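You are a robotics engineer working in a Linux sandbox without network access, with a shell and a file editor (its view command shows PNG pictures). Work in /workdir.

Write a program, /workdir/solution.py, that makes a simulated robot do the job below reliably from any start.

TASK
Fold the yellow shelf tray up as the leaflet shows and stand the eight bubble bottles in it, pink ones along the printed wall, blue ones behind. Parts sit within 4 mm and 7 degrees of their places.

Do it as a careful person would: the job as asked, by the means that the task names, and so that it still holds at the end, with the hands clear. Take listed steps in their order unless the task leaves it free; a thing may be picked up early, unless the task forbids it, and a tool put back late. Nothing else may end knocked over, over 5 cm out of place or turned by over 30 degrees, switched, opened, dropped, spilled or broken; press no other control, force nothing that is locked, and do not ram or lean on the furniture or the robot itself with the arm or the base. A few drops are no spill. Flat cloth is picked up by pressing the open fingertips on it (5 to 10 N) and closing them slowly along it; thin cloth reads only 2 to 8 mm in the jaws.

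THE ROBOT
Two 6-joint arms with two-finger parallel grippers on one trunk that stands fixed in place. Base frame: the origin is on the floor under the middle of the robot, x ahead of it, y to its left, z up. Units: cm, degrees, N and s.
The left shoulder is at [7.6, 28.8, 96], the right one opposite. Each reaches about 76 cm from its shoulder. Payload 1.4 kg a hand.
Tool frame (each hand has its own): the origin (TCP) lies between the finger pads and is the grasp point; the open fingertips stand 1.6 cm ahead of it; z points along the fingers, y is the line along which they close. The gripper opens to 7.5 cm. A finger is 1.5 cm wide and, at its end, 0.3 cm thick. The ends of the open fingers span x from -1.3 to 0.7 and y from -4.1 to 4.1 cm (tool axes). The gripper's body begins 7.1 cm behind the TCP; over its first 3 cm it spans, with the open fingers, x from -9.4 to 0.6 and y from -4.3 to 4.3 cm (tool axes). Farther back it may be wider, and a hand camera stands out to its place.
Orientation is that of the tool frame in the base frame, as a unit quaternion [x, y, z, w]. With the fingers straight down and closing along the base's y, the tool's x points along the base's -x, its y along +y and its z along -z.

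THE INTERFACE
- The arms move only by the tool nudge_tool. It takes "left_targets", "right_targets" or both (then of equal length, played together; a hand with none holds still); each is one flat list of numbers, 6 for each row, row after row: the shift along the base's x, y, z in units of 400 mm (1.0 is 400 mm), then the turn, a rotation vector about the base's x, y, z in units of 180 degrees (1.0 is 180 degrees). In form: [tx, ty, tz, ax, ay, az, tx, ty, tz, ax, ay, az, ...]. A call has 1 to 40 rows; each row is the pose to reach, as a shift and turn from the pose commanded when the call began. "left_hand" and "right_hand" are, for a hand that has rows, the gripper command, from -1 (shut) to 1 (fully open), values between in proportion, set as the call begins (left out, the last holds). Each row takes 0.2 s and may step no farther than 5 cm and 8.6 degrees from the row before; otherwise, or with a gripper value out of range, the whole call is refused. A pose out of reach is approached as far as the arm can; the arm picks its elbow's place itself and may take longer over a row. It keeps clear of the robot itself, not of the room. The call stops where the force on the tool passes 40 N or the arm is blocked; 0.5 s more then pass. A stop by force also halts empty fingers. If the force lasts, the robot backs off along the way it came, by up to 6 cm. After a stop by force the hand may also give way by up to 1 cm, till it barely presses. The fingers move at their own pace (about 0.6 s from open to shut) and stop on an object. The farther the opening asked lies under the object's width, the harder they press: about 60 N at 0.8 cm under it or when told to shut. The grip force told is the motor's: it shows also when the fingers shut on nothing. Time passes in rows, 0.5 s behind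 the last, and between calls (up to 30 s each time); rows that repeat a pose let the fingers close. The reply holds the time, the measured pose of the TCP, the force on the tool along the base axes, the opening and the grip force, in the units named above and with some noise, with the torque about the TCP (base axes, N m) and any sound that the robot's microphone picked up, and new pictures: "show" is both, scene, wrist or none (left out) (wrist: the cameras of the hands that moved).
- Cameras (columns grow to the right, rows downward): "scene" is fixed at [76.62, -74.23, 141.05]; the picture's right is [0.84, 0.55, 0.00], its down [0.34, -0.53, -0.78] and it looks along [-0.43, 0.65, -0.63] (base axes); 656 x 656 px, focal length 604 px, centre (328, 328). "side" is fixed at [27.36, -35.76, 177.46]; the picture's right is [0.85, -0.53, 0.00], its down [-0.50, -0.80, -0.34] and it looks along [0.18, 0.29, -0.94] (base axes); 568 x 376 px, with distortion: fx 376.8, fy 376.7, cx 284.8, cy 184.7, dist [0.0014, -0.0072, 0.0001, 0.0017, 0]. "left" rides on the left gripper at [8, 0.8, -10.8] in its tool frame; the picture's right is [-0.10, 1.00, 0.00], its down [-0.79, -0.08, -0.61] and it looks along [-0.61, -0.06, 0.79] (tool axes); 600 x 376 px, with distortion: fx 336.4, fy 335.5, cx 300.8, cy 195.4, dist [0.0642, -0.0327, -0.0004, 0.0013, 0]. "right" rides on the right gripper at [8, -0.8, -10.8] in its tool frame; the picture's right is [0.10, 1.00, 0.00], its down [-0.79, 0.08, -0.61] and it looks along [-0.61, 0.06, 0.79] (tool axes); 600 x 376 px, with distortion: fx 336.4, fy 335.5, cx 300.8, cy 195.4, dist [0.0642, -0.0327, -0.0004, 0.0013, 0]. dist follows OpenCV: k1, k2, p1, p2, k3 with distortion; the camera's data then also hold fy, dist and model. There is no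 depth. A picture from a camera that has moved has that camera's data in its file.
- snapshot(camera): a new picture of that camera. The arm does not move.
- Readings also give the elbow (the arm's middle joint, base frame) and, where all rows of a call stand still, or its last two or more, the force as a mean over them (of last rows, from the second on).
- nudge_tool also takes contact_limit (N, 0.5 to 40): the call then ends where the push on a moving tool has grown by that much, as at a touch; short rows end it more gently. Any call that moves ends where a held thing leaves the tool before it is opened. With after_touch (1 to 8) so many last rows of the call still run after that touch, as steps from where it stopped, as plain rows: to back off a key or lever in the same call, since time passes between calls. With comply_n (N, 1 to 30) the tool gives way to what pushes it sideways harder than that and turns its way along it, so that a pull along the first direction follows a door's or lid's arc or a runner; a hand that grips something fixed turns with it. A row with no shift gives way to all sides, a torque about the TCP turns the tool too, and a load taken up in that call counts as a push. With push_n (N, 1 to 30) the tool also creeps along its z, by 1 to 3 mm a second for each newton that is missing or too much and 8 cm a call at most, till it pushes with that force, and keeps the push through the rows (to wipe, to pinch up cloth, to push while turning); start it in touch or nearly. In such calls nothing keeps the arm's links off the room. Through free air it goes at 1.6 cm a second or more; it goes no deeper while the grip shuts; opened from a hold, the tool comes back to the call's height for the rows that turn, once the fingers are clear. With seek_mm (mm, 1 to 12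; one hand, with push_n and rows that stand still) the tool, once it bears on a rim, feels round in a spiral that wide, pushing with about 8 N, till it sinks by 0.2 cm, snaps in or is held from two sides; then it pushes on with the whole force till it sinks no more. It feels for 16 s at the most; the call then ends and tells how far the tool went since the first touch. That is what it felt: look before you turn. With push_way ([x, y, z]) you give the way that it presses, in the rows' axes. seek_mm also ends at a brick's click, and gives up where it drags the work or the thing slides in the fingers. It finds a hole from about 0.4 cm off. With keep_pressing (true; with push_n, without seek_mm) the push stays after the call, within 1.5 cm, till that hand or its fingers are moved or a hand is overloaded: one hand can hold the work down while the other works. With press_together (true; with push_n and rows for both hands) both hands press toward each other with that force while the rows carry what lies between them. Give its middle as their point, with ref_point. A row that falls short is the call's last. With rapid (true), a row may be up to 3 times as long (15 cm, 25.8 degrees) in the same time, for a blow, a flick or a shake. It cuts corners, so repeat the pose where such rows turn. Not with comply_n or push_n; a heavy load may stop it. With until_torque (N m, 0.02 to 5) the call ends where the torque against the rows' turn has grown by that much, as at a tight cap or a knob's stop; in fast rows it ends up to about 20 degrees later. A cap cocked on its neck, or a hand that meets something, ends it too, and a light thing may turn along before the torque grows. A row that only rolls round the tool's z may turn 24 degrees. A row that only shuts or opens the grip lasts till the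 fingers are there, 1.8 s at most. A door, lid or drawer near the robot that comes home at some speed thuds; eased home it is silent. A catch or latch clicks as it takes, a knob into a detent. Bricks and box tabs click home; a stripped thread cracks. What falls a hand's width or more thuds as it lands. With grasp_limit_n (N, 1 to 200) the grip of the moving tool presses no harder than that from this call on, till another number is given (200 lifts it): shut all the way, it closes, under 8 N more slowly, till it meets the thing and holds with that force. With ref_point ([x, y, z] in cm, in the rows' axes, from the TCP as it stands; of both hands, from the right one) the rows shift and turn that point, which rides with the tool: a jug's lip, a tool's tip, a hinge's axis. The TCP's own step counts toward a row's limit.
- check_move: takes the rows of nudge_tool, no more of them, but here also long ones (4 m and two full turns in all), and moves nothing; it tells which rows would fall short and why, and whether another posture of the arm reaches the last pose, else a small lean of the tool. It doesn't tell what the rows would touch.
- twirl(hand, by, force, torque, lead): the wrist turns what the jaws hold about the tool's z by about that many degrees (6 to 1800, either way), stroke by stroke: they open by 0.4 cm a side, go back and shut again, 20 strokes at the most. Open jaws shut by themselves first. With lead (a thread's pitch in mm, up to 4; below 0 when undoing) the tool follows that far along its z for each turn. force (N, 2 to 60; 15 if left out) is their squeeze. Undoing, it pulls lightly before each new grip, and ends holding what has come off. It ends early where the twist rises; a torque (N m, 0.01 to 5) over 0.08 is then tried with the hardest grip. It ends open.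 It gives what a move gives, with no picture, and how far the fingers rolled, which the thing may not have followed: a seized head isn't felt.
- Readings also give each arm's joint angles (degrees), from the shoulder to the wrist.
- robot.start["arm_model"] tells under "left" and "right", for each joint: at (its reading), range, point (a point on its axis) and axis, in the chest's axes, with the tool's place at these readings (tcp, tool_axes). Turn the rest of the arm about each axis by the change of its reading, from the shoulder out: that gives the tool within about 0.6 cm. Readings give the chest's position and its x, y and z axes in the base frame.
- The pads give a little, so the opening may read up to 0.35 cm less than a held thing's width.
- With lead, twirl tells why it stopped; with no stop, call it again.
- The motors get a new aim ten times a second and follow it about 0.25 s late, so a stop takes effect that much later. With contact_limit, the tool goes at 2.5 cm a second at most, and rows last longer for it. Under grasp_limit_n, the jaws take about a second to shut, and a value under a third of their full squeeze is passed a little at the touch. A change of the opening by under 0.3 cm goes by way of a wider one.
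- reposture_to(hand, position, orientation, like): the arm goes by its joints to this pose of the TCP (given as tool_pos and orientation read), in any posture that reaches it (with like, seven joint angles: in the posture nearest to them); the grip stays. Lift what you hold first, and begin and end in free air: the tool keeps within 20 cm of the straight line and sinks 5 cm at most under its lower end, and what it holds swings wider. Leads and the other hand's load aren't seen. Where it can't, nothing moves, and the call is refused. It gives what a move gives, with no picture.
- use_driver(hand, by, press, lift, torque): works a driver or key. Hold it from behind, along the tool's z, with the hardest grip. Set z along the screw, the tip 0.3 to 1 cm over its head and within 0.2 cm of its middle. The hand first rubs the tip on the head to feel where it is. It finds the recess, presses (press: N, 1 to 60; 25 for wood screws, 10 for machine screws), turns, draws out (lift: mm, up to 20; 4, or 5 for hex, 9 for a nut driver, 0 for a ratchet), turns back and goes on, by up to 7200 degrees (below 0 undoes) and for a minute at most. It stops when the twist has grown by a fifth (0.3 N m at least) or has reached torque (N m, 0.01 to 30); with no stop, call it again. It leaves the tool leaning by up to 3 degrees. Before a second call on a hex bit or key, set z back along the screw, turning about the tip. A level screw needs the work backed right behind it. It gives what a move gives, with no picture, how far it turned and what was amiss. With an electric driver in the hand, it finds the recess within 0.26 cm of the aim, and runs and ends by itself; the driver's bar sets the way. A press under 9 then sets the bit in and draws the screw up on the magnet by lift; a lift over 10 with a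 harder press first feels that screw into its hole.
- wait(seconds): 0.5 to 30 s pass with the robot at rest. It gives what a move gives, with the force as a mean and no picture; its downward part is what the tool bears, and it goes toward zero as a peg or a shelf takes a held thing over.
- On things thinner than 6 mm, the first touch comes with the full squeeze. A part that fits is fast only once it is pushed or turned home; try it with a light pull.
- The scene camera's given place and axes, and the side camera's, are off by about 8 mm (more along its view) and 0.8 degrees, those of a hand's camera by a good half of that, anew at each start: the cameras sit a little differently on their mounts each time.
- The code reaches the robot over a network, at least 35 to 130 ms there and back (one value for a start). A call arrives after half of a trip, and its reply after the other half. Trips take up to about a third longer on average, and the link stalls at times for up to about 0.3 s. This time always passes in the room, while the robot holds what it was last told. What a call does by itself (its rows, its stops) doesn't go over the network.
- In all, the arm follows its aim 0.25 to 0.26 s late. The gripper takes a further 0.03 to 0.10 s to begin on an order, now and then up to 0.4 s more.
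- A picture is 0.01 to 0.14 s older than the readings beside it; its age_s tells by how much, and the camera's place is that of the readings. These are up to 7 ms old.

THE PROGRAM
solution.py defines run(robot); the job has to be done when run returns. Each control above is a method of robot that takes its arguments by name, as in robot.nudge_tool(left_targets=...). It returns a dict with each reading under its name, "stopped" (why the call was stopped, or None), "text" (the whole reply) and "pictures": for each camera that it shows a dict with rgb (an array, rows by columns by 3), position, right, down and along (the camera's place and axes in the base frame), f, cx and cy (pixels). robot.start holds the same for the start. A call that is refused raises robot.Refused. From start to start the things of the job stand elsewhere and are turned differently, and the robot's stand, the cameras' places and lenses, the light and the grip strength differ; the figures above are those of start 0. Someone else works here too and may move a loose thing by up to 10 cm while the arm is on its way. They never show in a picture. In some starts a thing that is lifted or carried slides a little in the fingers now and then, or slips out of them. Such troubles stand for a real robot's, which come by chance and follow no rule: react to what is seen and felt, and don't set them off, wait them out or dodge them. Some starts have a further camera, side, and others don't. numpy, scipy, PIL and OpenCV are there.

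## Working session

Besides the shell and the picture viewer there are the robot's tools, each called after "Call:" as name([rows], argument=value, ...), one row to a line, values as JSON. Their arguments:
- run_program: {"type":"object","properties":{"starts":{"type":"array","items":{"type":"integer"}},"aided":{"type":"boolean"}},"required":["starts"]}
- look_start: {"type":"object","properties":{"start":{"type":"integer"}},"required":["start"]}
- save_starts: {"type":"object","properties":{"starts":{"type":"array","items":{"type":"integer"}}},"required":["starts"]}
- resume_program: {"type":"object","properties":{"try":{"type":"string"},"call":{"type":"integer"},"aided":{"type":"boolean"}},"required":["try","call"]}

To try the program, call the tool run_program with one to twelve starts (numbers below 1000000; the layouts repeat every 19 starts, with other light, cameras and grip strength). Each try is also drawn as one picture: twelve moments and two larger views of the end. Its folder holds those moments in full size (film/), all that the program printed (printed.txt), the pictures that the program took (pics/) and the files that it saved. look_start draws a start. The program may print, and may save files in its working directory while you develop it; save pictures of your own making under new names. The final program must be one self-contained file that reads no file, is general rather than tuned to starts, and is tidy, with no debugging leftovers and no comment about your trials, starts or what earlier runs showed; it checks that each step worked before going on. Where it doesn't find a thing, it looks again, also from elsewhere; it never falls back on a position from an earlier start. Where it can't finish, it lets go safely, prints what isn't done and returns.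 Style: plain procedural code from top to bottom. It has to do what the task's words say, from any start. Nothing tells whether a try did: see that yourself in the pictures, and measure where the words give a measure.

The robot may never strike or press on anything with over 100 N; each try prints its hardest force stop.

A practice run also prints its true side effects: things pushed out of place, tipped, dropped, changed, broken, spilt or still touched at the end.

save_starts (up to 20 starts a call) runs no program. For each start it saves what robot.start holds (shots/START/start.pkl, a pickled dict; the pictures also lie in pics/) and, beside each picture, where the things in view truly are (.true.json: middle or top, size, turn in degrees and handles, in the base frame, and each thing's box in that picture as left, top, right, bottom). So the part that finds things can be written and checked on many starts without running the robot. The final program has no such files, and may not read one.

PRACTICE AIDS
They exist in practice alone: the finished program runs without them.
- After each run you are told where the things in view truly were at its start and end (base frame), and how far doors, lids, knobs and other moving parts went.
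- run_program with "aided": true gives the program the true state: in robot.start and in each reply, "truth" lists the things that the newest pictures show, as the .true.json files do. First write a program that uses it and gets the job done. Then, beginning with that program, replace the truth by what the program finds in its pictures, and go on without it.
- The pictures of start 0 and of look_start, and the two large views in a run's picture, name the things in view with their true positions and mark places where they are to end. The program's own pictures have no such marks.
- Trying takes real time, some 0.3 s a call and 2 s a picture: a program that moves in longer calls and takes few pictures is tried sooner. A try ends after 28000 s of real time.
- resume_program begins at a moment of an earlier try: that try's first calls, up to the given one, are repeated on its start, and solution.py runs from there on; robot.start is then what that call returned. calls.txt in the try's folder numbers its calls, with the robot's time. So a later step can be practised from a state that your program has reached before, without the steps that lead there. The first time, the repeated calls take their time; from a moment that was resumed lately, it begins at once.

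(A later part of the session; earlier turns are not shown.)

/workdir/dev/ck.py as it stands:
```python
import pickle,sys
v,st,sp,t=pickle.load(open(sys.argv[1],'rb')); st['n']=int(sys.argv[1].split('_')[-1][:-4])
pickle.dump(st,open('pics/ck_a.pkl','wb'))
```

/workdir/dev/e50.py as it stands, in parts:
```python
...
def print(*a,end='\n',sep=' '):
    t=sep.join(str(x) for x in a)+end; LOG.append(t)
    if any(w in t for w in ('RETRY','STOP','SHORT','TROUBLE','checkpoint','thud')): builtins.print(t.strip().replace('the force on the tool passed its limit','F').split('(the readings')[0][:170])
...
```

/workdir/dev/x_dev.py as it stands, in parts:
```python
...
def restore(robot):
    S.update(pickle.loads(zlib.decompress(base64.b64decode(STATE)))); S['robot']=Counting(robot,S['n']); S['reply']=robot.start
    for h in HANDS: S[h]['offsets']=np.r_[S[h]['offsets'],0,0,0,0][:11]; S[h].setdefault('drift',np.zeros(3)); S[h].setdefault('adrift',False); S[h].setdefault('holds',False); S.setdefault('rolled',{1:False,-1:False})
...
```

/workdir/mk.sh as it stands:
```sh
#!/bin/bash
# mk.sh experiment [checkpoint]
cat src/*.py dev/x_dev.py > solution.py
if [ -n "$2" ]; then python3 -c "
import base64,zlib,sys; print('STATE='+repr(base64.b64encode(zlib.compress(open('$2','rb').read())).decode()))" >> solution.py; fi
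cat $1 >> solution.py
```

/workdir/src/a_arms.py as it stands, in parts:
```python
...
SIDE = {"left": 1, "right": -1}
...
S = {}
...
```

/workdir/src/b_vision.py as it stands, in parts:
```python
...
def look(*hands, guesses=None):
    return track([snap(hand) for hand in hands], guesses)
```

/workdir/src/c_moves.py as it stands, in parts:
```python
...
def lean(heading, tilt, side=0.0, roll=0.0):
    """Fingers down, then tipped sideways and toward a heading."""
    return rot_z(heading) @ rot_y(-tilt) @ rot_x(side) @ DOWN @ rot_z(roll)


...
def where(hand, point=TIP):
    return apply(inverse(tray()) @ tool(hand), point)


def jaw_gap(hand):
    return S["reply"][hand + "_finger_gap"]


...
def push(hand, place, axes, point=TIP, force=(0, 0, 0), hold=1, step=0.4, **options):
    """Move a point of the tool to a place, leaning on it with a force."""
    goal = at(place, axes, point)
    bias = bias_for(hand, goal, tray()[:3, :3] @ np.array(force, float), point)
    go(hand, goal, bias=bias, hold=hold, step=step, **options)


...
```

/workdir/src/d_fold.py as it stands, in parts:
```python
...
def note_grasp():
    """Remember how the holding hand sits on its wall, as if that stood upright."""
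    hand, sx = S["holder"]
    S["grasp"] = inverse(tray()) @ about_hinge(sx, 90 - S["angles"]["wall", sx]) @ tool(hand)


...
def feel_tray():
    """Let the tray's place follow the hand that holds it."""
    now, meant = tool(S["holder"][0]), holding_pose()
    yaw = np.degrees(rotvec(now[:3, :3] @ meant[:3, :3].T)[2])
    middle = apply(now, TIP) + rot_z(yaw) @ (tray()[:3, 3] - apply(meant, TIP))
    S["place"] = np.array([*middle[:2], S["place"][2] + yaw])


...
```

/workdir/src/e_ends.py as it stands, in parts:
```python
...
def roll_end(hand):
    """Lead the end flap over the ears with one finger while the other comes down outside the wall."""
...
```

```bash
cd /workdir; awk '/checkpoint fold_ears/{f=1} /checkpoint fold_ends/{f=0} f' runs/115_start2/log.txt | grep -v "^$\|^ look\|pinch T" | cut -c1-700 | head -24; grep -B3 "STOP" runs/115_start2/log.txt | cut -c1-400
```

```text
checkpoint fold_ears call 448
clock 728.4
  left-tool call 490 stopped in row 4 (left hand): the held thing left the tool;  [2.4, -1.4, 1.5] [-0.7, -0.3, 4.2]
 | roll [88.1, 98.2, 38.3] 3.21 1 [ 0. -2.  1.] [9.54 3.01]
  left-tool call 495 stopped in row 5 (left hand): the held thing left the tool;  [-1.7, 0.2, 0.3] [-1.2, -0.5, 5.0]
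 | pinch [89.9, 72.5, 107.7] 0.85 50 [ 2. -1.  3.] [10.22  1.56]
  SHORT call 500 ["left hand out of reach, approached as far as the arm can: row 1 (row 1: the arm can't take that pose from this posture; short by 0.0 cm and 3.0 degrees)"]
RETRY close_end ('left',) a pose was out of reach
  SOUND call 524 ['heard: click, click']
 | pinch [90.3, 79.0, 101.5] 0.85 50 [ 2. -1.  0.] [10.34  1.25] | 0.14 [90.0, 78.9, 101.5] 0.9 17 [-0.  0.  0.] [10.07  1.63] | 22 [90.2, 93.8, 86.8] 0.0 38 [-1. -0. 19.] [10.14  5.34]
 | roll [86.9, 86.4, 52.7] 3.27 1 [-1.  1.  1.] [-9.65  2.97]
  left-tool call 591 stopped in row 5 (right hand): the held thing left the tool; [-0.2, 1.8, 3.3] [-1.6, -1.7, 0.0]
  left-tool call 592 stopped in row 4 (right hand): the held thing left the tool; [-1.7, -0.2, 3.4] [0.4, -1.0, 0.9]
RETRY close_end ('right',) stopped in row 4 (right hand): the held thing left the tool; the commanded pose is now the measured one
  left-tool call 593 stopped in row 4 (right hand): the held thing left the tool; [0.4, 0.6, 0.4] [-0.7, 0.0, -0.5]
  left-tool call 601 stopped in row 2 (right hand): the held thing left the tool; [0.0, 0.7, -1.2] [-0.2, 1.5, 0.4]
  left-tool call 602 stopped in row 3 (right hand): the held thing left the tool; [-0.4, -0.2, 0.1] [-2.0, -1.0, 0.7]
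  left-tool call 627 stopped in row 4 (right hand): the held thing left the tool; [-0.7, 0.8, 5.1] [2.9, 0.1, 1.0]
 | pinch [60.7, -28.8, 144.7] 4.96 44 [-1. -1. 23.] [-11.     2.45] | pinch [90.5, -78.9, 94.4] 1.1 50 [-0. -3. 11.] [-10.39   2.01] | pinch [90.5, -101.4, 116.0] 1.06 50 [-1. -2.  7.] [-10.39   1.84]
  SHORT call 643 ["right hand out of reach, approached as far as the arm can: row 1 (row 1: the arm can't take that pose from this posture; short by 0.0 cm and 3.0 degrees)"]
RETRY close_end ('right',) a pose was out of reach
 | pinch [90.5, -110.6, 123.9] 1.0 50 [-2. -3.  6.] [-10.34   1.78]
  SHORT call 677 ["right hand out of reach, approached as far as the arm can: row 1 (row 1: the arm can't take that pose from this posture; short by 0.0 cm and 3.0 degrees)"]
RETRY close_end ('right',) a pose was out of reach

 look184 0.94 [35.93  9.75 -9.86] [-1.17  0.05  0.14] fw=15/19.5
 [touch  g7.24/2 F-6,-5,13 H2,-0,15 [-11.12  -5.96   0.36]] [touch  g7.26/3 F-6,0,3 H3,1,13 [-10.    -6.15   0.36]] [33 T=([37.3, 9.8, 74.1], -99.0, 0) fw=23.8 low=1.1 g7.29/4 F-9,-3,1 H3,2,15] [49 T=([37.6, 9.8, 74.1], -98.0, 0) fw=33.9 g7.29/4 F-10,-2,0 H3,2,16]
  STOP call 191 stopped in row 5 (left hand): the force on the tool passed its limit at 40 N (the readings are from after the stop); the commanded pose is now the measured one
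--

 look212 0.98 [36.82 10.07 -3.78] [-1.48  0.17  0.22] fw=17/19.0
 [touch T=([38.3, 9.9, 74.1], -94.0, 0) fw=19.0 g7.25/3 F-8,-6,12 H2,-1,13 [-11.11  -6.     0.28]] [touch T=([38.3, 10.0, 74.1], -94.0, 0) g7.26/4 F-6,-0,3 H2,-0,12 [-9.77 -6.14  0.35]] [38 T=([38.6, 10.0, 74.1], -93.0, 0) fw=24.7 g7.28/4 F-9,-4,1 H4,1,14] [56 T=([39.0, 10.2, 74.1], -91.0, 0) fw=35.7 g7.28/4 F-9,-3,-2 H3,2,16] [61 fw=42.6 g7.29/5 F-11,-5,4 H4,2,15]
  STOP call 220 stopped in row 4 (left hand): the force on the tool passed its limit at 40 N (the readings are from after the stop); the commanded pose is now the measured one
```

```bash
cd /workdir; awk '/checkpoint fold_ears/{f=1} /checkpoint fold_ends/{f=0} f' runs/115_start1/log.txt | grep -v "^$\|^ look\|pinch T" | cut -c1-800 | head; sed -n '/^def pinch_end/,/^def press_rim/p' solution.py; sed -n '395,412p' runs/115_start0/calls.txt | tr '\n' ';'
```

```text
checkpoint fold_ears call 338
clock 574.5
 | roll [88.1, 98.9, 34.8] 3.28 2 [-2. -1.  2.] [9.47 3.07] | pinch [89.9, 71.5, 108.7] 0.86 52 [ 1. -0.  2.] [10.15  1.68]
  SOUND call 388 ['heard: click, click']
 | 0.14 [89.8, 82.6, 97.9] 0.9 14 [-0. -0. 17.] [10.01  1.42] | 22 [90.0, 93.8, 86.8] 0.0 40 [ 0. -1. 22.] [10.01  5.33]
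 | roll [85.9, 82.1, 54.1] 3.24 0 [-1.  1.  2.] [-9.53  3.09]
  left-tool call 451 stopped in row 5 (right hand): the held thing left the tool; [-0.1, -0.9, 1.1] [-0.5, 0.3, 0.4]
 | pinch [90.2, 69.0, 111.0] 0.86 54 [3. 1. 2.] [-10.26   1.48]
  SOUND call 456 ['heard: click, click']
 | 0.14 [90.2, 80.7, 99.7] 0.9 15 [ 0.  1. 18.] [-10.29   1.25] | 22 [90.5, 92.6, 88.0] 0.0 41 [-1. -0. 23.] [-10.14   5.39]
def pinch_end(hand):
    """Squeeze the end wall near its foot, then ease the grip and draw it down until the tabs click; gives its middle."""
    sy, axes, middle = SIDE[hand], lean(0, 10), None
    feel_tray()
    for y, z, gap in ((9.3, 2.4, 3.2), (9.2, 1.3, 3.2), (9.7, 1.3, 2.2)):
        push(hand, (-2, sy * y, z), axes, gap=gap, hold=3)
    for squeeze in (0.14, 0.2, 0.12, 0.26, 0.16):
        push(hand, (-2, sy * 10.2, 1.5), axes, gap=0, hold=7)
        thickness = jaw_gap(hand)
        full(hand, 'pinch')
        if thickness < 1.1:
            middle = where(hand)
            push(hand, middle, axes, force=(0, 0, -26), hold=2)
            push(hand, middle, axes, force=(0, 0, -26), gap=thickness - squeeze, hold=8)
            full(hand, squeeze)
        push(hand, (-2, sy * 10.2, 1.7 if thickness < 1.1 else 1.1), axes, gap=thickness + 0.35, hold=3)
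        if S["clicks"] >= 2:
            break
    go(hand, aim(hand), gap=2.5, hold=3)
    rise(hand, 6, step=1.5)
    if middle is None:
        raise Trouble("an inner wall did not come upright")
    return middle


def press_rim(hand, middle):
395 689.5 s nudge_tool;396 691.7 s nudge_tool;397 693.6 s nudge_tool;398 695.2 s nudge_tool;399 696.6 s nudge_tool;400 698.2 s nudge_tool;401 699.5 s nudge_tool;402 700.9 s nudge_tool;403 701.7 s nudge_tool;404 703.3 s nudge_tool;405 705.1 s nudge_tool;406 706.6 s nudge_tool;407 709.0 s nudge_tool;408 709.8 s nudge_tool;409 711.0 s nudge_tool;410 714.6 s nudge_tool;411 715.4 s nudge_tool;412 716.7 s nudge_tool;
```

```bash
cd /workdir; ls runs/115_start0/v_3[89]*; python3 dev/ck.py runs/115_start0/v_390.pkl
cat > dev/e53.py <<'EOF'
_call=call
def call(control,**a):
    r=_call(control,**a)
    if S.get('log'):
        print(S['robot'].n,np.array(a.get('left_targets',[0]*6)).reshape(-1,6)[[0,-1]].ravel()*([40]*3+[180]*3)*2 if 0 else np.array(a.get('left_targets',[0]*6))[-6:]*([40]*3+[180]*3),r['left_tool_pos'],r['left_force'],S['left']['bias'],r['left_joint angles'],[l for l in r['text'].split('\n')[18:]])
    return r
def full(*a): pass
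@guard
def run(robot):
    restore(robot)
    hand='left'; sy = SIDE[hand]; axes=lean(0,10)
    look(hand); note_grasp()
    roll_end(hand)
    feel_tray()
    for y, z, gap in ((9.3, 2.4, 3.2), (9.2, 1.3, 3.2), (9.7, 1.3, 2.2)):
        push(hand, (-2, sy * y, z), axes, gap=gap, hold=3)
    S['log']=1
    for squeeze in (0.14, 0.2):
        push(hand, (-2, sy * 10.2, 1.5), axes, gap=0, hold=7)
        thickness = jaw_gap(hand)
        middle = where(hand); print(middle)
        push(hand, middle, axes, force=(0, 0, -26), hold=2)
        push(hand, middle, axes, force=(0, 0, -26), gap=thickness - squeeze, hold=8)
        push(hand, (-2, sy * 10.2, 1.7 if thickness < 1.1 else 1.1), axes, gap=thickness + 0.35, hold=3)
EOF
./mk.sh dev/e53.py pics/ck_a.pkl
```

```text
runs/115_start0/v_381.pkl
runs/115_start0/v_390.pkl
```

Call:
resume_program(try="115_start0", call=390, aided=true)

```text
start 0: the program ran to its end; ended at 721 s after 23 calls; force stops 2, the hardest at 40 N; side effects: shelf tray front is still touched; shelf tray left side is still touched; shelf tray left inner is still touched; picture: runs/116_start0/film.png
truly, at the start (base frame, cm): yellow shelf tray middle [44.0, -1.8, 74.1], turned -108.0 degrees; small bubble bottle middle [41.3, 25.5, 79.9], turned 4.0 degrees; small bubble bottle middle [42.9, -30.2, 79.9], turned 167.0 degrees; small bubble bottle middle [44.5, 34.3, 79.9], turned 35.0 degrees; small bubble bottle middle [36.6, -38.7, 79.9], turned 72.0 degrees; small bubble bottle middle [56.8, -29.0, 79.9], turned 7.0 degrees; small bubble bottle middle [49.6, 22.2, 79.9], turned -28.0 degrees; small bubble bottle middle [58.8, -42.8, 79.9], turned 13.0 degrees; small bubble bottle middle [63.6, 21.7, 79.9],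 turned 69.0 degrees; yellow shelf tray front wall middle [36.5, 0.7, 74.1], turned to -0.0 degrees (shut 90.0, open 0.0); yellow shelf tray left front ear middle [40.6, 12.5, 74.1], turned to -0.0 degrees (shut 90.0, open 0.0); yellow shelf tray left outer wall middle [48.1, 10.5, 74.1], turned to 0.0 degrees (shut 90.0, open 0.0); yellow shelf tray left wall top middle [49.0, 13.2, 74.1], turned to -0.0 degrees (shut 90.0, open 0.0); yellow shelf tray left inner wall middle [49.8, 15.8, 74.1], turned to -0.0 degrees (shut 90.0, open 0.0); yellow shelf tray right front ear middle [32.7, -11.3, 74.1], turned to 0.0 degrees (shut 90.0, open 0.0); yellow shelf tray back wall middle [51.5, -4.3, 74.1], turned to -0.0 degrees (shut 90.0, open 0.0)
truly, at the end (base frame, cm): yellow shelf tray middle [43.0, -1.8, 74.1], turned -90.0 degrees; small bubble bottle middle [37.4, 34.9, 79.9], turned 20.0 degrees; small bubble bottle middle [43.4, -34.9, 79.9], turned 159.0 degrees; small bubble bottle middle [44.5, 34.3, 79.9], turned 35.0 degrees; small bubble bottle middle [36.6, -38.7, 79.9], turned 72.0 degrees; small bubble bottle middle [56.8, -29.0, 79.9], turned 7.0 degrees; small bubble bottle middle [52.5, 35.0, 79.9], turned -11.0 degrees; small bubble bottle middle [58.8, -42.8, 79.9], turned 13.0 degrees; small bubble bottle middle [63.6, 21.7, 79.9], turned 69.0 degrees; yellow shelf tray left front ear middle [39.8, 8.4, 76.6], turned to 89.5 degrees (shut 90.0, open 0.0); yellow shelf tray left inner wall middle [43.0, 8.1, 76.8], turned to 107.9 degrees (shut 90.0, open 0.0); yellow shelf tray left outer wall middle [43.0, 8.7, 76.6], turned to 89.9 degrees (shut 90.0, open 0.0); yellow shelf tray left wall top middle [43.0, 8.4, 79.2], turned to 72.2 degrees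 (shut 90.0, open 0.0); yellow shelf tray right front ear middle [39.9, -12.0, 76.6], turned to 89.0 degrees (shut 90.0, open 0.0); yellow shelf tray left back ear middle [46.2, 8.4, 76.6], turned to 89.5 degrees (shut 90.0, open 0.0); yellow shelf tray front wall middle [37.5, -1.8, 76.6], turned to 87.7 degrees (shut 90.0, open 0.0)
truly, parts that move: yellow shelf tray front wall turns from 90 (shut) to 0 (open) degrees: -0 at the start, -0 to 144.5 on the way, 87.7 at the end; yellow shelf tray left front ear turns from 90 (shut) to 0 (open) degrees: -0 at the start, -18 to 144.5 on the way, 89.5 at the end; yellow shelf tray left outer wall turns from 90 (shut) to 0 (open) degrees: 0 at the start, 0 to 90.6 on the way, 89.9 at the end; yellow shelf tray left wall top turns from 90 (shut) to 0 (open) degrees: -0 at the start, -0.2 to 98.2 on the way, 72.2 at the end; yellow shelf tray left inner wall turns from 90 (shut) to 0 (open) degrees: -0 at the start, -0 to 110.7 on the way, 107.9 at the end; yellow shelf tray right front ear turns from 90 (shut) to 0 (open) degrees: 0 at the start, -6.7 to 150.9 on the way, 89 at the end; yellow shelf tray back wall turns from 90 (shut) to 0 (open) degrees: -0 at the start, -0 to 146.4 on the way, 85.5 at the end; yellow shelf tray right inner wall turns from 90 (shut) to 0 (open) degrees: -0 at the start, -0.1 to -0 on the way, -0.1 at the end
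ol's z of: [150.0, -90.0]", 'chest position: [-0.04, 0.0, 95.99]', 'chest axes: [[1.0, 0.0, 0.0004], [0.0, 1.0, 0.0], [-0.0004, 0.0, 1.0]]', 'stops so far: 2, the hardest at 40 N']
409 [0. 0. 0. 0. 0. 0.] [41.23, 8.04, 77.59] [-0.3, -0.2, 0.1] [ 0.    1.95  1.05 -0.53  1.27  0.  ] [30.6, 42.4, 0.0, 93.6, 34.1, 94.0, 29.4] ['right_elbow: [18.29, -23.69, 119.59]', "left joints allow a turn about the tool's z of: [150.0, -90.0]", 'chest position: [-0.02, 0.0, 95.99]', 'chest axes: [[1.0, 0.0, 0.0001], [0.0, 1.0, 0.0], [-0.0001, 0.0, 1.0]]', 'stops so far: 2, the hardest at 40 N']
410 [ 0.68 -0.83  1.69 -2.34 -1.48 -0.19] [41.07, 7.94, 77.46] [2.4, -1.6, -0.7] [ 0.    1.95  1.05 -0.53  1.27  0.  ] [30.8, 42.4, 0.0, 94.1, 33.6, 93.9, 29.4] ['right_elbow: [18.29, -23.69, 119.59]', "left joints allow a turn about the tool's z of: [150.0, -90.0]", 'chest position: [-0.02, 0.0, 95.99]', 'chest axes: [[1.0, 0.0, 0.0001], [0.0, 1.0, 0.0], [-0.0001, 0.0, 1.0]]', 'stops so far: 2, the hardest at 40 N']
411 [-0.   0.  -0.2  0.   0.   0. ] [41.06, 8.06, 77.42] [1.2, -1.2, 1.0] [0. 0. 0. 0. 0. 0.] [30.6, 42.2, 0.0, 94.4, 33.3, 93.9, 29.5] ['right_elbow: [18.29, -23.69, 119.59]', "left joints allow a turn about the tool's z of: [150.0, -90.0]", 'chest position: [-0.02, 0.0, 95.99]', 'chest axes: [[1.0, 0.0, 0.0001], [0.0, 1.0, 0.0], [-0.0001, 0.0, 1.0]]', 'stops so far: 2, the hardest at 40 N']
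[-1.99 10.19  1.62]
412 [-0.78  0.89 -1.59  2.34  1.47  0.19] [40.87, 8.27, 77.02] [-1.1, -0.1, 24.8] [0. 0. 0. 0. 0. 0.] [30.6, 42.8, 0.0, 94.5, 33.4, 94.1, 29.4] ['right_elbow: [18.29, -23.69, 119.59]', "left joints allow a turn about the tool's z of: [150.0, -90.0]", 'chest position: [-0.05, 0.0, 95.99]', 'chest axes: [[1.0, 0.0, 0.0004], [0.0, 1.0, 0.0], [-0.0004, 0.0, 1.0]]', 'stops so far: 2, the hardest at 40 N']

  SHORT call 413 ["left hand out of reach, approached as far as the arm can: row 1 (row 1: the arm can't take that pose from this posture; short by 0.0 cm and 3.0 degrees)"]
413 [0. 0. 0. 0. 0. 0.] [41.11, 8.07, 77.38] [-0.8, 0.5, 1.3] [ 0.    1.95  1.05 -0.53  1.27  0.  ] [30.6, 42.3, 0.0, 94.3, 33.4, 93.9, 29.4] ['right_joint angles: [27.0, 26.7, 0.0, 124.6, 6.8, 59.6, -59.5]', 'right_elbow: [18.29, -23.69, 119.59]', "left joints allow a turn about the tool's z of: [150.0, -90.0]", 'chest position: [-0.03, 0.0, 95.99]', 'chest axes: [[1.0, 0.0, 0.0002], [0.0, 1.0, 0.0], [-0.0002, 0.0, 1.0]]', 'stops so far: 2, the hardest at 40 N']
TROUBLE a pose was out of reach
```

```bash
cd /workdir; wc -l src/*.py dev/x_dev.py; cat src/a_arms.py
```

```text
  288 src/a_arms.py
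  414 src/b_vision.py
  130 src/b_w_table.py
  108 src/c_moves.py
   85 src/d0_survey.py
  287 src/d_fold.py
  138 src/e_ends.py
  262 src/f_bottles.py
   34 src/g_run.py
   95 dev/x_dev.py
 1841 total
"""Fold a roll-end shelf tray and stand eight bottles in it.

Units are cm, degrees and N. The tray's frame has its origin on the table under the middle
of its floor, x toward the back wall, y toward the left end and z up.
"""
import re
from contextlib import suppress

import cv2
import numpy as np
from scipy import ndimage
from scipy.optimize import least_squares
from scipy.spatial.transform import Rotation

HANDS = ("left", "right")
SIDE = {"left": 1, "right": -1}
OTHER = {"left": "right", "right": "left"}
JOINTS = [0, 1, 3, 4, 5, 6]
TABLE_Z = 74.0
UP = np.array([0.0, 0.0, 1.0])
DOWN = np.diag([-1.0, 1.0, -1.0])
TIP = np.array([0.6, 0.0, 1.6])
SERVO_GAIN = np.array([400.0, 420, 420, 13, 12, 10])
FLEX_SHARE = np.array([0.3, 0.3, 0.3, 0.13, 0.13, 0.13])
USUAL_OFFSETS = np.array([0, -0.5, 0.5, 0, 0, 0, 1.3, 0.8, 0.3, 0, 0.1])
OFFSET_SPREAD = np.array([0.5, 0.6, 0.6, 2.5, 2.5, 2.5, 0.3, 0.2, 1.0, 0.4, 0.2])

S = {}


class Trouble(Exception):
    """A step that could not be done."""


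class Halted(Trouble):
    """A move that the robot cut short."""


# ---------------------------------------------------------------- geometry

def unit(v):
    v = np.asarray(v, float)
    return v / np.linalg.norm(v, axis=-1, keepdims=True)


def turn(axis, degrees):
    x, y, z = axis
    k = np.array([[0, -z, y], [z, 0, -x], [-y, x, 0]], float)
    a = np.radians(degrees)
    return np.eye(3) + np.sin(a) * k + (1 - np.cos(a)) * k @ k


def rot_x(degrees):
    return turn((1, 0, 0), degrees)


def rot_y(degrees):
    return turn((0, 1, 0), degrees)


def rot_z(degrees):
    return turn((0, 0, 1), degrees)


def rotvec(matrix):
    return Rotation.from_matrix(matrix).as_rotvec()


def from_rotvec(vector):
    return cv2.Rodrigues(np.asarray(vector, float))[0]


def pose(position, rotation=np.eye(3)):
    out = np.eye(4)
    out[:3, :3] = rotation
    out[:3, 3] = position
    return out


def inverse(frame):
    return pose(-frame[:3, :3].T @ frame[:3, 3], frame[:3, :3].T)


def apply(frame, points):
    return np.asarray(points, float) @ frame[:3, :3].T + frame[:3, 3]


def blend(a, b, t):
    swing = from_rotvec(t * rotvec(b[:3, :3] @ a[:3, :3].T))
    return pose(a[:3, 3] + t * (b[:3, 3] - a[:3, 3]), swing @ a[:3, :3])


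def apart(a, b):
    """Distance and angle between two poses."""
    angle = np.degrees(np.linalg.norm(rotvec(b[:3, :3] @ a[:3, :3].T)))
    return np.linalg.norm(b[:3, 3] - a[:3, 3]), angle


# ---------------------------------------------------------------- arms

def load_arms(start):
    chest = np.array(start["chest position"], float)
    for hand in HANDS:
        model = start["arm_model"][hand]
        axes = Rotation.from_matrix(np.array(model["tool_axes"]).T).as_matrix()
        S[hand] = {
            "at": np.array(model["at"])[JOINTS],
            "range": np.array(model["range"])[JOINTS],
            "points": np.array(model["point"])[JOINTS] + chest,
            "axes": unit(np.array(model["axis"])[JOINTS]),
            "home": pose(np.array(model["tcp"]) + chest, axes),
            "offsets": USUAL_OFFSETS,
            "bias": np.zeros(6),
            "drift": np.zeros(3),
            "adrift": False,
            "holds": False,
            "command": reading(hand, start),
            "joints": np.array(start[hand + "_joint angles"])[JOINTS],
        }


def reading(hand, reply):
    axes = Rotation.from_quat(reply[hand + "_orientation"]).as_matrix()
    return pose(reply[hand + "_tool_pos"], axes)


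def forward(hand, joints):
    """The tool's pose, with each joint's place and axis."""
    arm = S[hand]
    frame, points, axes = np.eye(4), [], []
    for point, axis, angle in zip(arm["points"], arm["axes"], joints - arm["at"]):
        points.append(apply(frame, point))
        axes.append(frame[:3, :3] @ axis)
        swing = turn(axis, angle)
        frame = frame @ pose(point - swing @ point, swing)
    return frame @ arm["home"], np.array(points), np.array(axes)


def true_forward(hand, joints, offsets=None):
    """The same with the arm's offsets: six zero errors, the sag of wrist and shoulder, and a shift."""
    offsets = S[hand]["offsets"] if offsets is None else offsets
    true = joints + offsets[:6]
    true[3] += offsets[6] * np.sin(np.radians(joints[1:4].sum()))
    true[1] += offsets[7] * np.sin(np.radians(joints[1]))
    frame, points, axes = forward(hand, true)
    return pose(offsets[8:]) @ frame, points + offsets[8:], axes


def solve(hand, goal, joints=None):
    """Joint readings that put the tool at goal, and how far they miss it."""
    arm = S[hand]
    if joints is None:
        dx, dy = goal[:2, 3] - arm["points"][0, :2]
        joints = np.array([np.degrees(np.arctan2(dy, dx)) * arm["axes"][0, 2], 30, 70, 50, 90, 0])
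    for _ in range(30):
        tool, points, axes = true_forward(hand, joints)
        error = np.r_[goal[:3, 3] - tool[:3, 3], 20 * rotvec(goal[:3, :3] @ tool[:3, :3].T)]
        if np.linalg.norm(error) < 0.01:
            break
        jacobian = np.vstack([np.cross(axes, tool[:3, 3] - points).T, 20 * axes.T])
        step = np.degrees(np.linalg.solve(jacobian.T @ jacobian + np.eye(6), jacobian.T @ error))
        step *= min(1.0, 25 / np.abs(step).max())
        joints = np.clip(joints + step, *arm["range"].T)
    return joints, np.linalg.norm(error)


def room(hand, goal):
    """Degrees that the tightest joint has to spare at goal; negative out of reach."""
    joints, miss = solve(hand, goal)
    if miss > 0.05:
        return -miss
    low, high = S[hand]["range"].T
    return min((joints - low - [0, 0, 14, 0, 0, 0]).min(), (high - joints).min())


def corrected(hand, read, joints, offsets=None, bias=0.0):
    """Where the tool truly is when the motors tell the pose read."""
    true = true_forward(hand, joints - FLEX_SHARE * bias, offsets)[0]
    return true @ inverse(forward(hand, joints)[0]) @ read


def tool(hand):
    joints = np.array(S["reply"][hand + "_joint angles"])[JOINTS]
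    return corrected(hand, reading(hand, S["reply"]), joints, bias=S[hand]["bias"])


def aim(hand):
    """Where the tool was last told to be."""
    return true_forward(hand, S[hand]["joints"])[0]


def joints_now(hand):
    """The joint angles, refined on the finer reading of the tool's pose."""
    joints = np.array(S["reply"][hand + "_joint angles"])[JOINTS]
    return solve(hand, tool(hand), joints)[0]


def bias_for(hand, goal, force, point=TIP):
    """The joint offsets with which the soft joints exert a force (base axes) at a point of the tool."""
    joints = solve(hand, goal, S[hand]["joints"])[0]
    frame, points, axes = true_forward(hand, joints)
    torques = np.cross(axes, apply(frame, point) - points) @ force / 100
    return np.degrees(torques / SERVO_GAIN) / (1 - FLEX_SHARE)


def line(start, goal, step=3.0, swing=6.5):
    distance, angle = apart(start, goal)
    count = max(1, int(np.ceil(distance / step)), int(np.ceil(angle / swing)))
    return [blend(start, goal, (i + 1) / count) for i in range(count)]


def through(hand, goals, step=3.0, swing=6.5):
    path = [aim(hand)]
    for goal in goals:
        path += line(path[-1], goal, step, swing)
    return path[1:]


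def targets(hand, commands):
    base = S[hand]["command"]
    rows = [np.r_[(row[:3, 3] - base[:3, 3]) / 40, rotvec(row[:3, :3] @ base[:3, :3].T) / np.pi] for row in commands]
    return np.concatenate(rows).tolist()


def allowed(hand, *goals):
    """Whether the robot would let the arm take these poses, for all that its own body is near."""
    commands = [forward(hand, solve(hand, goal)[0])[0] for goal in goals]
    return "fall short" not in S["robot"].check_move(**{hand + "_targets": targets(hand, commands)})["text"]


def call(control, **arguments):
    """Use one of the robot's controls, keep its reply and count the clicks that were heard."""
    reply = S["reply"] = getattr(S["robot"], control)(**arguments)
    S["clicks"] += str(reply.get("heard", "")).count("click")
    return reply


def play(paths, grips=None, hold=0, biases=None, **options):
    """Run the hands through their lists of poses, while their biases fade to the new ones."""
    count, commands = 0, {}
    for hand, path in paths.items():
        arm, commands[hand] = S[hand], []
        joints, bias = arm["joints"], (biases or {}).get(hand, np.zeros(6))
        steps = max(len(path), int(np.abs(bias - arm["bias"]).max() / 2) + 1)
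        for i in range(steps):
            goal = path[(i + 1) * len(path) // steps - 1] if (i + 1) * len(path) >= steps else aim(hand)
            joints, miss = solve(hand, goal, joints)
            if miss > 0.3:
                raise Trouble(f"the {hand} arm cannot reach {goal[:3, 3].round(1)}")
            now = arm["bias"] + (bias - arm["bias"]) * (i + 1) / steps
            commands[hand].append((forward(hand, joints + now)[0], joints, now))
        count = max(count, steps + hold)
    for hand, gap in (grips or {}).items():
        options[hand + "_hand"] = float(np.clip(gap / 3.75 - 1, -1, 1))
    for first in range(0, count, 40):
        rows = {hand: (rows + rows[-1:] * count)[first:min(count, first + 40)] for hand, rows in commands.items()}
        for hand in rows:
            options[hand + "_targets"] = targets(hand, [row for row, _, _ in rows[hand]])
        reply = call("nudge_tool", **options)
        short = re.search(r"out of reach.*?row (\d+)", reply["text"])
        for hand in rows:
            arm = S[hand]
            arm["command"], arm["joints"], arm["bias"] = rows[hand][int(short[1]) - 1 if short else -1]
        if reply["stopped"]:
            goals = {hand: paths.get(hand, [aim(hand)])[-1:] for hand in HANDS}
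            biases = {**{hand: S[hand]["bias"] for hand in HANDS if hand not in paths}, **(biases or {})}
            for hand in HANDS:
                S[hand].update(bias=np.zeros(6), command=reading(hand, reply), adrift=True)
                S[hand]["joints"] = joints_now(hand)
            if "left the tool" in reply["stopped"] and not any(S[hand]["holds"] for hand in paths):
                return play({hand: through(hand, goals[hand], 0.5, 3) for hand in HANDS}, None, hold, biases)
        if reply["stopped"] or short:
            raise Halted(reply["stopped"] or "a pose was out of reach")


def resync(hand):
    """After a stop the robot's aim is known only roughly: in free air, give it an absolute one."""
    arm = S[hand]
    command = forward(hand, arm["joints"])[0]
    call("reposture_to", hand=hand, position=command[:3, 3].tolist(), like=np.insert(arm["joints"], 2, 0).tolist(),
         orientation=Rotation.from_matrix(command[:3, :3]).as_quat().tolist())
    arm.update(command=command, bias=np.zeros(6), adrift=False)


def go(hand, *goals, step=3.0, swing=6.5, gap=None, bias=None, **options):
    grips = None if gap is None else {hand: gap}
    biases = None if bias is None else {hand: bias}
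    play({hand: through(hand, goals, step, swing)}, grips, biases=biases, **options)
```

```bash
cd /workdir; cat src/c_moves.py src/e_ends.py
```

```text
# ---------------------------------------------------------------- moves in the tray's frame

def tray():
    return tray_frame(S["place"])


def lean(heading, tilt, side=0.0, roll=0.0):
    """Fingers down, then tipped sideways and toward a heading."""
    return rot_z(heading) @ rot_y(-tilt) @ rot_x(side) @ DOWN @ rot_z(roll)


def at(place, axes, point=TIP):
    """The tool's pose that brings one of its points to a place of the tray's frame."""
    return tray() @ pose(np.array(place, float) - axes @ point, axes)


def where(hand, point=TIP):
    return apply(inverse(tray()) @ tool(hand), point)


def jaw_gap(hand):
    return S["reply"][hand + "_finger_gap"]


def jaw_force(hand):
    return S["reply"][hand + "_grasp_force"]


def wait(seconds):
    call("wait", seconds=seconds)


def push(hand, place, axes, point=TIP, force=(0, 0, 0), hold=1, step=0.4, **options):
    """Move a point of the tool to a place, leaning on it with a force."""
    goal = at(place, axes, point)
    bias = bias_for(hand, goal, tray()[:3, :3] @ np.array(force, float), point)
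    go(hand, goal, bias=bias, hold=hold, step=step, **options)


def press(hand, axes, point, force, **options):
    """Lean with a force on whatever a point of the tool touches."""
    push(hand, where(hand, point), axes, point, force, **options)


def rise(hand, height, **options):
    go(hand, pose(height * UP) @ aim(hand), **options)


def settle(hand, goal, within=0.08):
    """Aim past a pose by as much as the soft arm stops short of it."""
    for _ in range(3):
        error = goal[:3, 3] - tool(hand)[:3, 3]
        if np.linalg.norm(error) < within:
            break
        go(hand, pose(aim(hand)[:3, 3] + np.clip(error, -0.8, 0.8), goal[:3, :3]), hold=1)


def rest_pose(hand):
    return pose((27, 36 * SIDE[hand], 97), lean(0, 15))


def travel(hand, goal, level=9.0, **options):
    """Go to a pose by way of a level above the table."""
    start = aim(hand)
    if max(abs(start[1, 3]), abs(goal[1, 3])) > 27:
        level = max(level, 16.0)
    stops = [pose(max(0.0, TABLE_Z + level - end[2, 3]) * UP) @ end for end in (start, goal)]
    if S[hand]["adrift"]:
        go(hand, stops[0])
        resync(hand)
    go(hand, *stops, goal, step=4.0, swing=8.0, **options)


def stand_by(hand, sx=1):
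    """Bring the hand's camera over its own end of the tray, where it sees the side sx best."""
    for back in range(12):
        goal = at((min(-3, 8 * sx) - back, 13 * SIDE[hand] - back * SIDE[hand] / 2, 14.5), lean(0, 1 + back, -12 * SIDE[hand]))
        if room(hand, goal) > 3:
            break
    travel(hand, goal, hold=1)
    go(hand, goal, gap=7.5, hold=1)


def let_go():
    """Open the jaws and bring both hands to rest, taking turns where one is in the other's way."""
    S.pop("holder", None)
    for hand in HANDS:
        S[hand]["holds"] = False
        with suppress(Halted):
            go(hand, aim(hand), gap=jaw_gap(hand) + 2.5, hold=3)
    for hand in 4 * sorted(HANDS, key=lambda hand: -tool(hand)[2, 3]):
        if apart(aim(hand), rest_pose(hand))[0] > 0.5 or S[hand]["adrift"]:
            with suppress(Trouble):
                travel(hand, rest_pose(hand))


def persist(step, *arguments):
    """Do a step; where it goes wrong, let go and begin it anew from what is seen then."""
    for tries_left in range(5, -1, -1):
        try:
            return step(*arguments)
        except Trouble as trouble:
            print("\nRETRY", step.__name__, arguments, trouble)
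            if not tries_left:
                raise
            let_go()


# ---------------------------------------------------------------- end walls

def tipped(sy, degrees, lift):
    """The holding hand's pose with the tray tipped about its end sy."""
    held, swing = inverse(tray()) @ holding_pose(), rot_x(-sy * degrees)
    point = apply(held, TIP)
    height = lift + (swing @ (point - [0, sy * END_HINGE, 0]))[2]
    return at((point[0], point[1] - sy * degrees / 25, height), swing @ held[:3, :3])


def end_angles(sy, outer, top, inner):
    return {("outer", sy): outer, ("top", sy): top, ("inner", sy): inner}


def end_guesses(sy):
    """An end flap lying low, rolled over more or less and sprung back, or standing in its slots."""
    low = [end_angles(sy, outer, 1.5, 1.5) for outer in np.arange(1, 60, 3)]
    sprung = [end_angles(sy, outer, fold, fold) for outer in range(42, 64, 4) for fold in range(8, 66, 7)]
    return [*low, *sprung, end_angles(sy, 89.5, 84, 95)] if S["rolled"][sy] else low


def crease_end(hand):
    """Tip the tray so that the table bends the end flap up far enough for the fingers."""
    sy, holder = SIDE[hand], OTHER[hand]
    take_wall(holder, -1)
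    move_tray(S["work"] - [0, 3 * sy, -10 * sy])
    travel(hand, rest_pose(hand))
    go(holder, tipped(sy, 0, 1.0))
    go(holder, *[tipped(sy, angle, 0.7) for angle in (20, 35, 45, 58)], step=1.2, swing=4, hold=1)
    wait(7)
    go(holder, *[tipped(sy, angle, 1.0) for angle in (45, 30, 15, 0)], step=1.5, swing=5, hold=1)
    move_tray(S["work"])
    drop_wall()
    inspect(hand, end_guesses(sy))
    if S["angles"]["outer", sy] < 17:
        raise Trouble("an end flap still lies flat")


# Outer wall, top and inner wall angles; jaw gap, outward lean of the hand, force.
ROLL_STAGES = ((40, 6, 6, 0, 15, 2), (55, 12, 12, 0, 15, 2), (72, 20, 20, 1.5, 20, 3), (84, 30, 30, 3, 20, 3),
               (86, 38, 38, 4.5, 20, 4), (86, 46, 46, 4.5, 20, 5), (88, 54, 54, 4.3, 20, 6), (88, 62, 62, 3.8, 15, 6),
               (90, 70, 70, 3.2, 8, 4))


def jaw_tip(hand, gap):
    """The tip of the outer finger of a hand astride its own end wall; of the inner one for a negative gap."""
    return TIP + [0, SIDE[hand] * gap / 2, 0]


def roll_end(hand):
    """Lead the end flap over the ears with one finger while the other comes down outside the wall."""
    sy, axes = SIDE[hand], lean(0, 10, -15 * SIDE[hand])
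    travel(hand, at((-2, sy * 22, 1.2), axes), gap=0, grasp_limit_n=200)
    S["rolled"][sy] = True
    for y, z in ((19.8, 1.5), (18.7, 3.3)):
        push(hand, (-2, sy * y, z), axes, force=(0, -sy * 2, 1))
    for outer, top, inner, gap, side, force in ROLL_STAGES:
        feel_tray()
        flap = panel_frames({**S["angles"], **end_angles(sy, outer, top, inner)})["inner", sy]
        push(hand, apply(flap, (-2, sy * (INNER_HINGE + 3), -0.15)), lean(0, 10, -side * sy),
             jaw_tip(hand, -gap), force * flap[:3, 2], step=0.5, gap=gap, hold=2)
    full(hand, 'roll')


def retake_end(hand):
    """Push a flap that was rolled and has sprung back upright, and close the other finger over it."""
    sy = SIDE[hand]
    travel(hand, at((-2, sy * 16, 2.8), lean(0, 10, -25 * sy), jaw_tip(hand, 7)), gap=7, grasp_limit_n=200)
    for y, z, gap, side in ((13, 2.8, 7, 25), (11.8, 3.4, 7, 25), (10.7, 3.6, 7, 25), (10.7, 3.6, 5.6, 20),
                            (10.7, 3.4, 4.4, 12), (10.7, 2.6, 3.4, 4)):
        push(hand, (-2, sy * y, z), lean(0, 10, -side * sy), jaw_tip(hand, gap), (0, -sy * 4, 0), gap=gap, hold=2)


def pinch_end(hand):
    """Squeeze the end wall near its foot, then ease the grip and draw it down until the tabs click; gives its middle."""
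    sy, axes, middle = SIDE[hand], lean(0, 10), None
    feel_tray()
    for y, z, gap in ((9.3, 2.4, 3.2), (9.2, 1.3, 3.2), (9.7, 1.3, 2.2)):
        push(hand, (-2, sy * y, z), axes, gap=gap, hold=3)
    for squeeze in (0.14, 0.2, 0.12, 0.26, 0.16):
        push(hand, (-2, sy * 10.2, 1.5), axes, gap=0, hold=7)
        thickness = jaw_gap(hand)
        full(hand, 'pinch')
        if thickness < 1.1:
            middle = where(hand)
            push(hand, middle, axes, force=(0, 0, -26), hold=2)
            push(hand, middle, axes, force=(0, 0, -26), gap=thickness - squeeze, hold=8)
            full(hand, squeeze)
        push(hand, (-2, sy * 10.2, 1.7 if thickness < 1.1 else 1.1), axes, gap=thickness + 0.35, hold=3)
        if S["clicks"] >= 2:
            break
    go(hand, aim(hand), gap=2.5, hold=3)
    rise(hand, 6, step=1.5)
    if middle is None:
        raise Trouble("an inner wall did not come upright")
    return middle


def press_rim(hand, middle):
    """Press the rim of the end wall down with shut fingers."""
    sy, axes = SIDE[hand], lean(0, 10)
    for inward in (0.2, 0.0, 0.4):
        above = at((0, middle[1] - sy * inward, 6.3), axes)
        go(hand, above, gap=0, hold=4)
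        settle(hand, above)
        spot = apply(inverse(tray()) @ aim(hand), TIP) * [1, 1, 0]
        for force in (6, 14, 22):
            push(hand, spot + 5.3 * UP, axes, force=(0, 0, -force), hold=3)
            if where(hand)[2] < 4.6:
                break
        full(hand, force)
        on_rim = where(hand)[2] > 4.6
        go(hand, above, step=0.6)
        if on_rim and S["clicks"] >= 2:
            return
    raise Trouble("the tabs of an end wall did not click")


def close_end(hand):
    sy = SIDE[hand]
    inspect(hand, end_guesses(sy))
    if S["angles"]["outer", sy] < 17:
        crease_end(hand)
    take_wall(OTHER[hand], -1, 6.5)
    move_tray(S["work"] - [0, 2 * sy, 0])
    set_tray(89, force=10)
    inspect(hand)
    if S["angles"]["outer", sy] < 80:
        S["clicks"] = 0
        (roll_end if S["angles"]["top", sy] < 35 else retake_end)(hand)
    else:
        travel(hand, at((-2, sy * 9.3, 6.5), lean(0, 10)), gap=3.2)
    press_rim(hand, pinch_end(hand))
    S["angles"].update(end_angles(sy, 89.5, 89, 90))
    inspect(hand)
    drop_wall()
```

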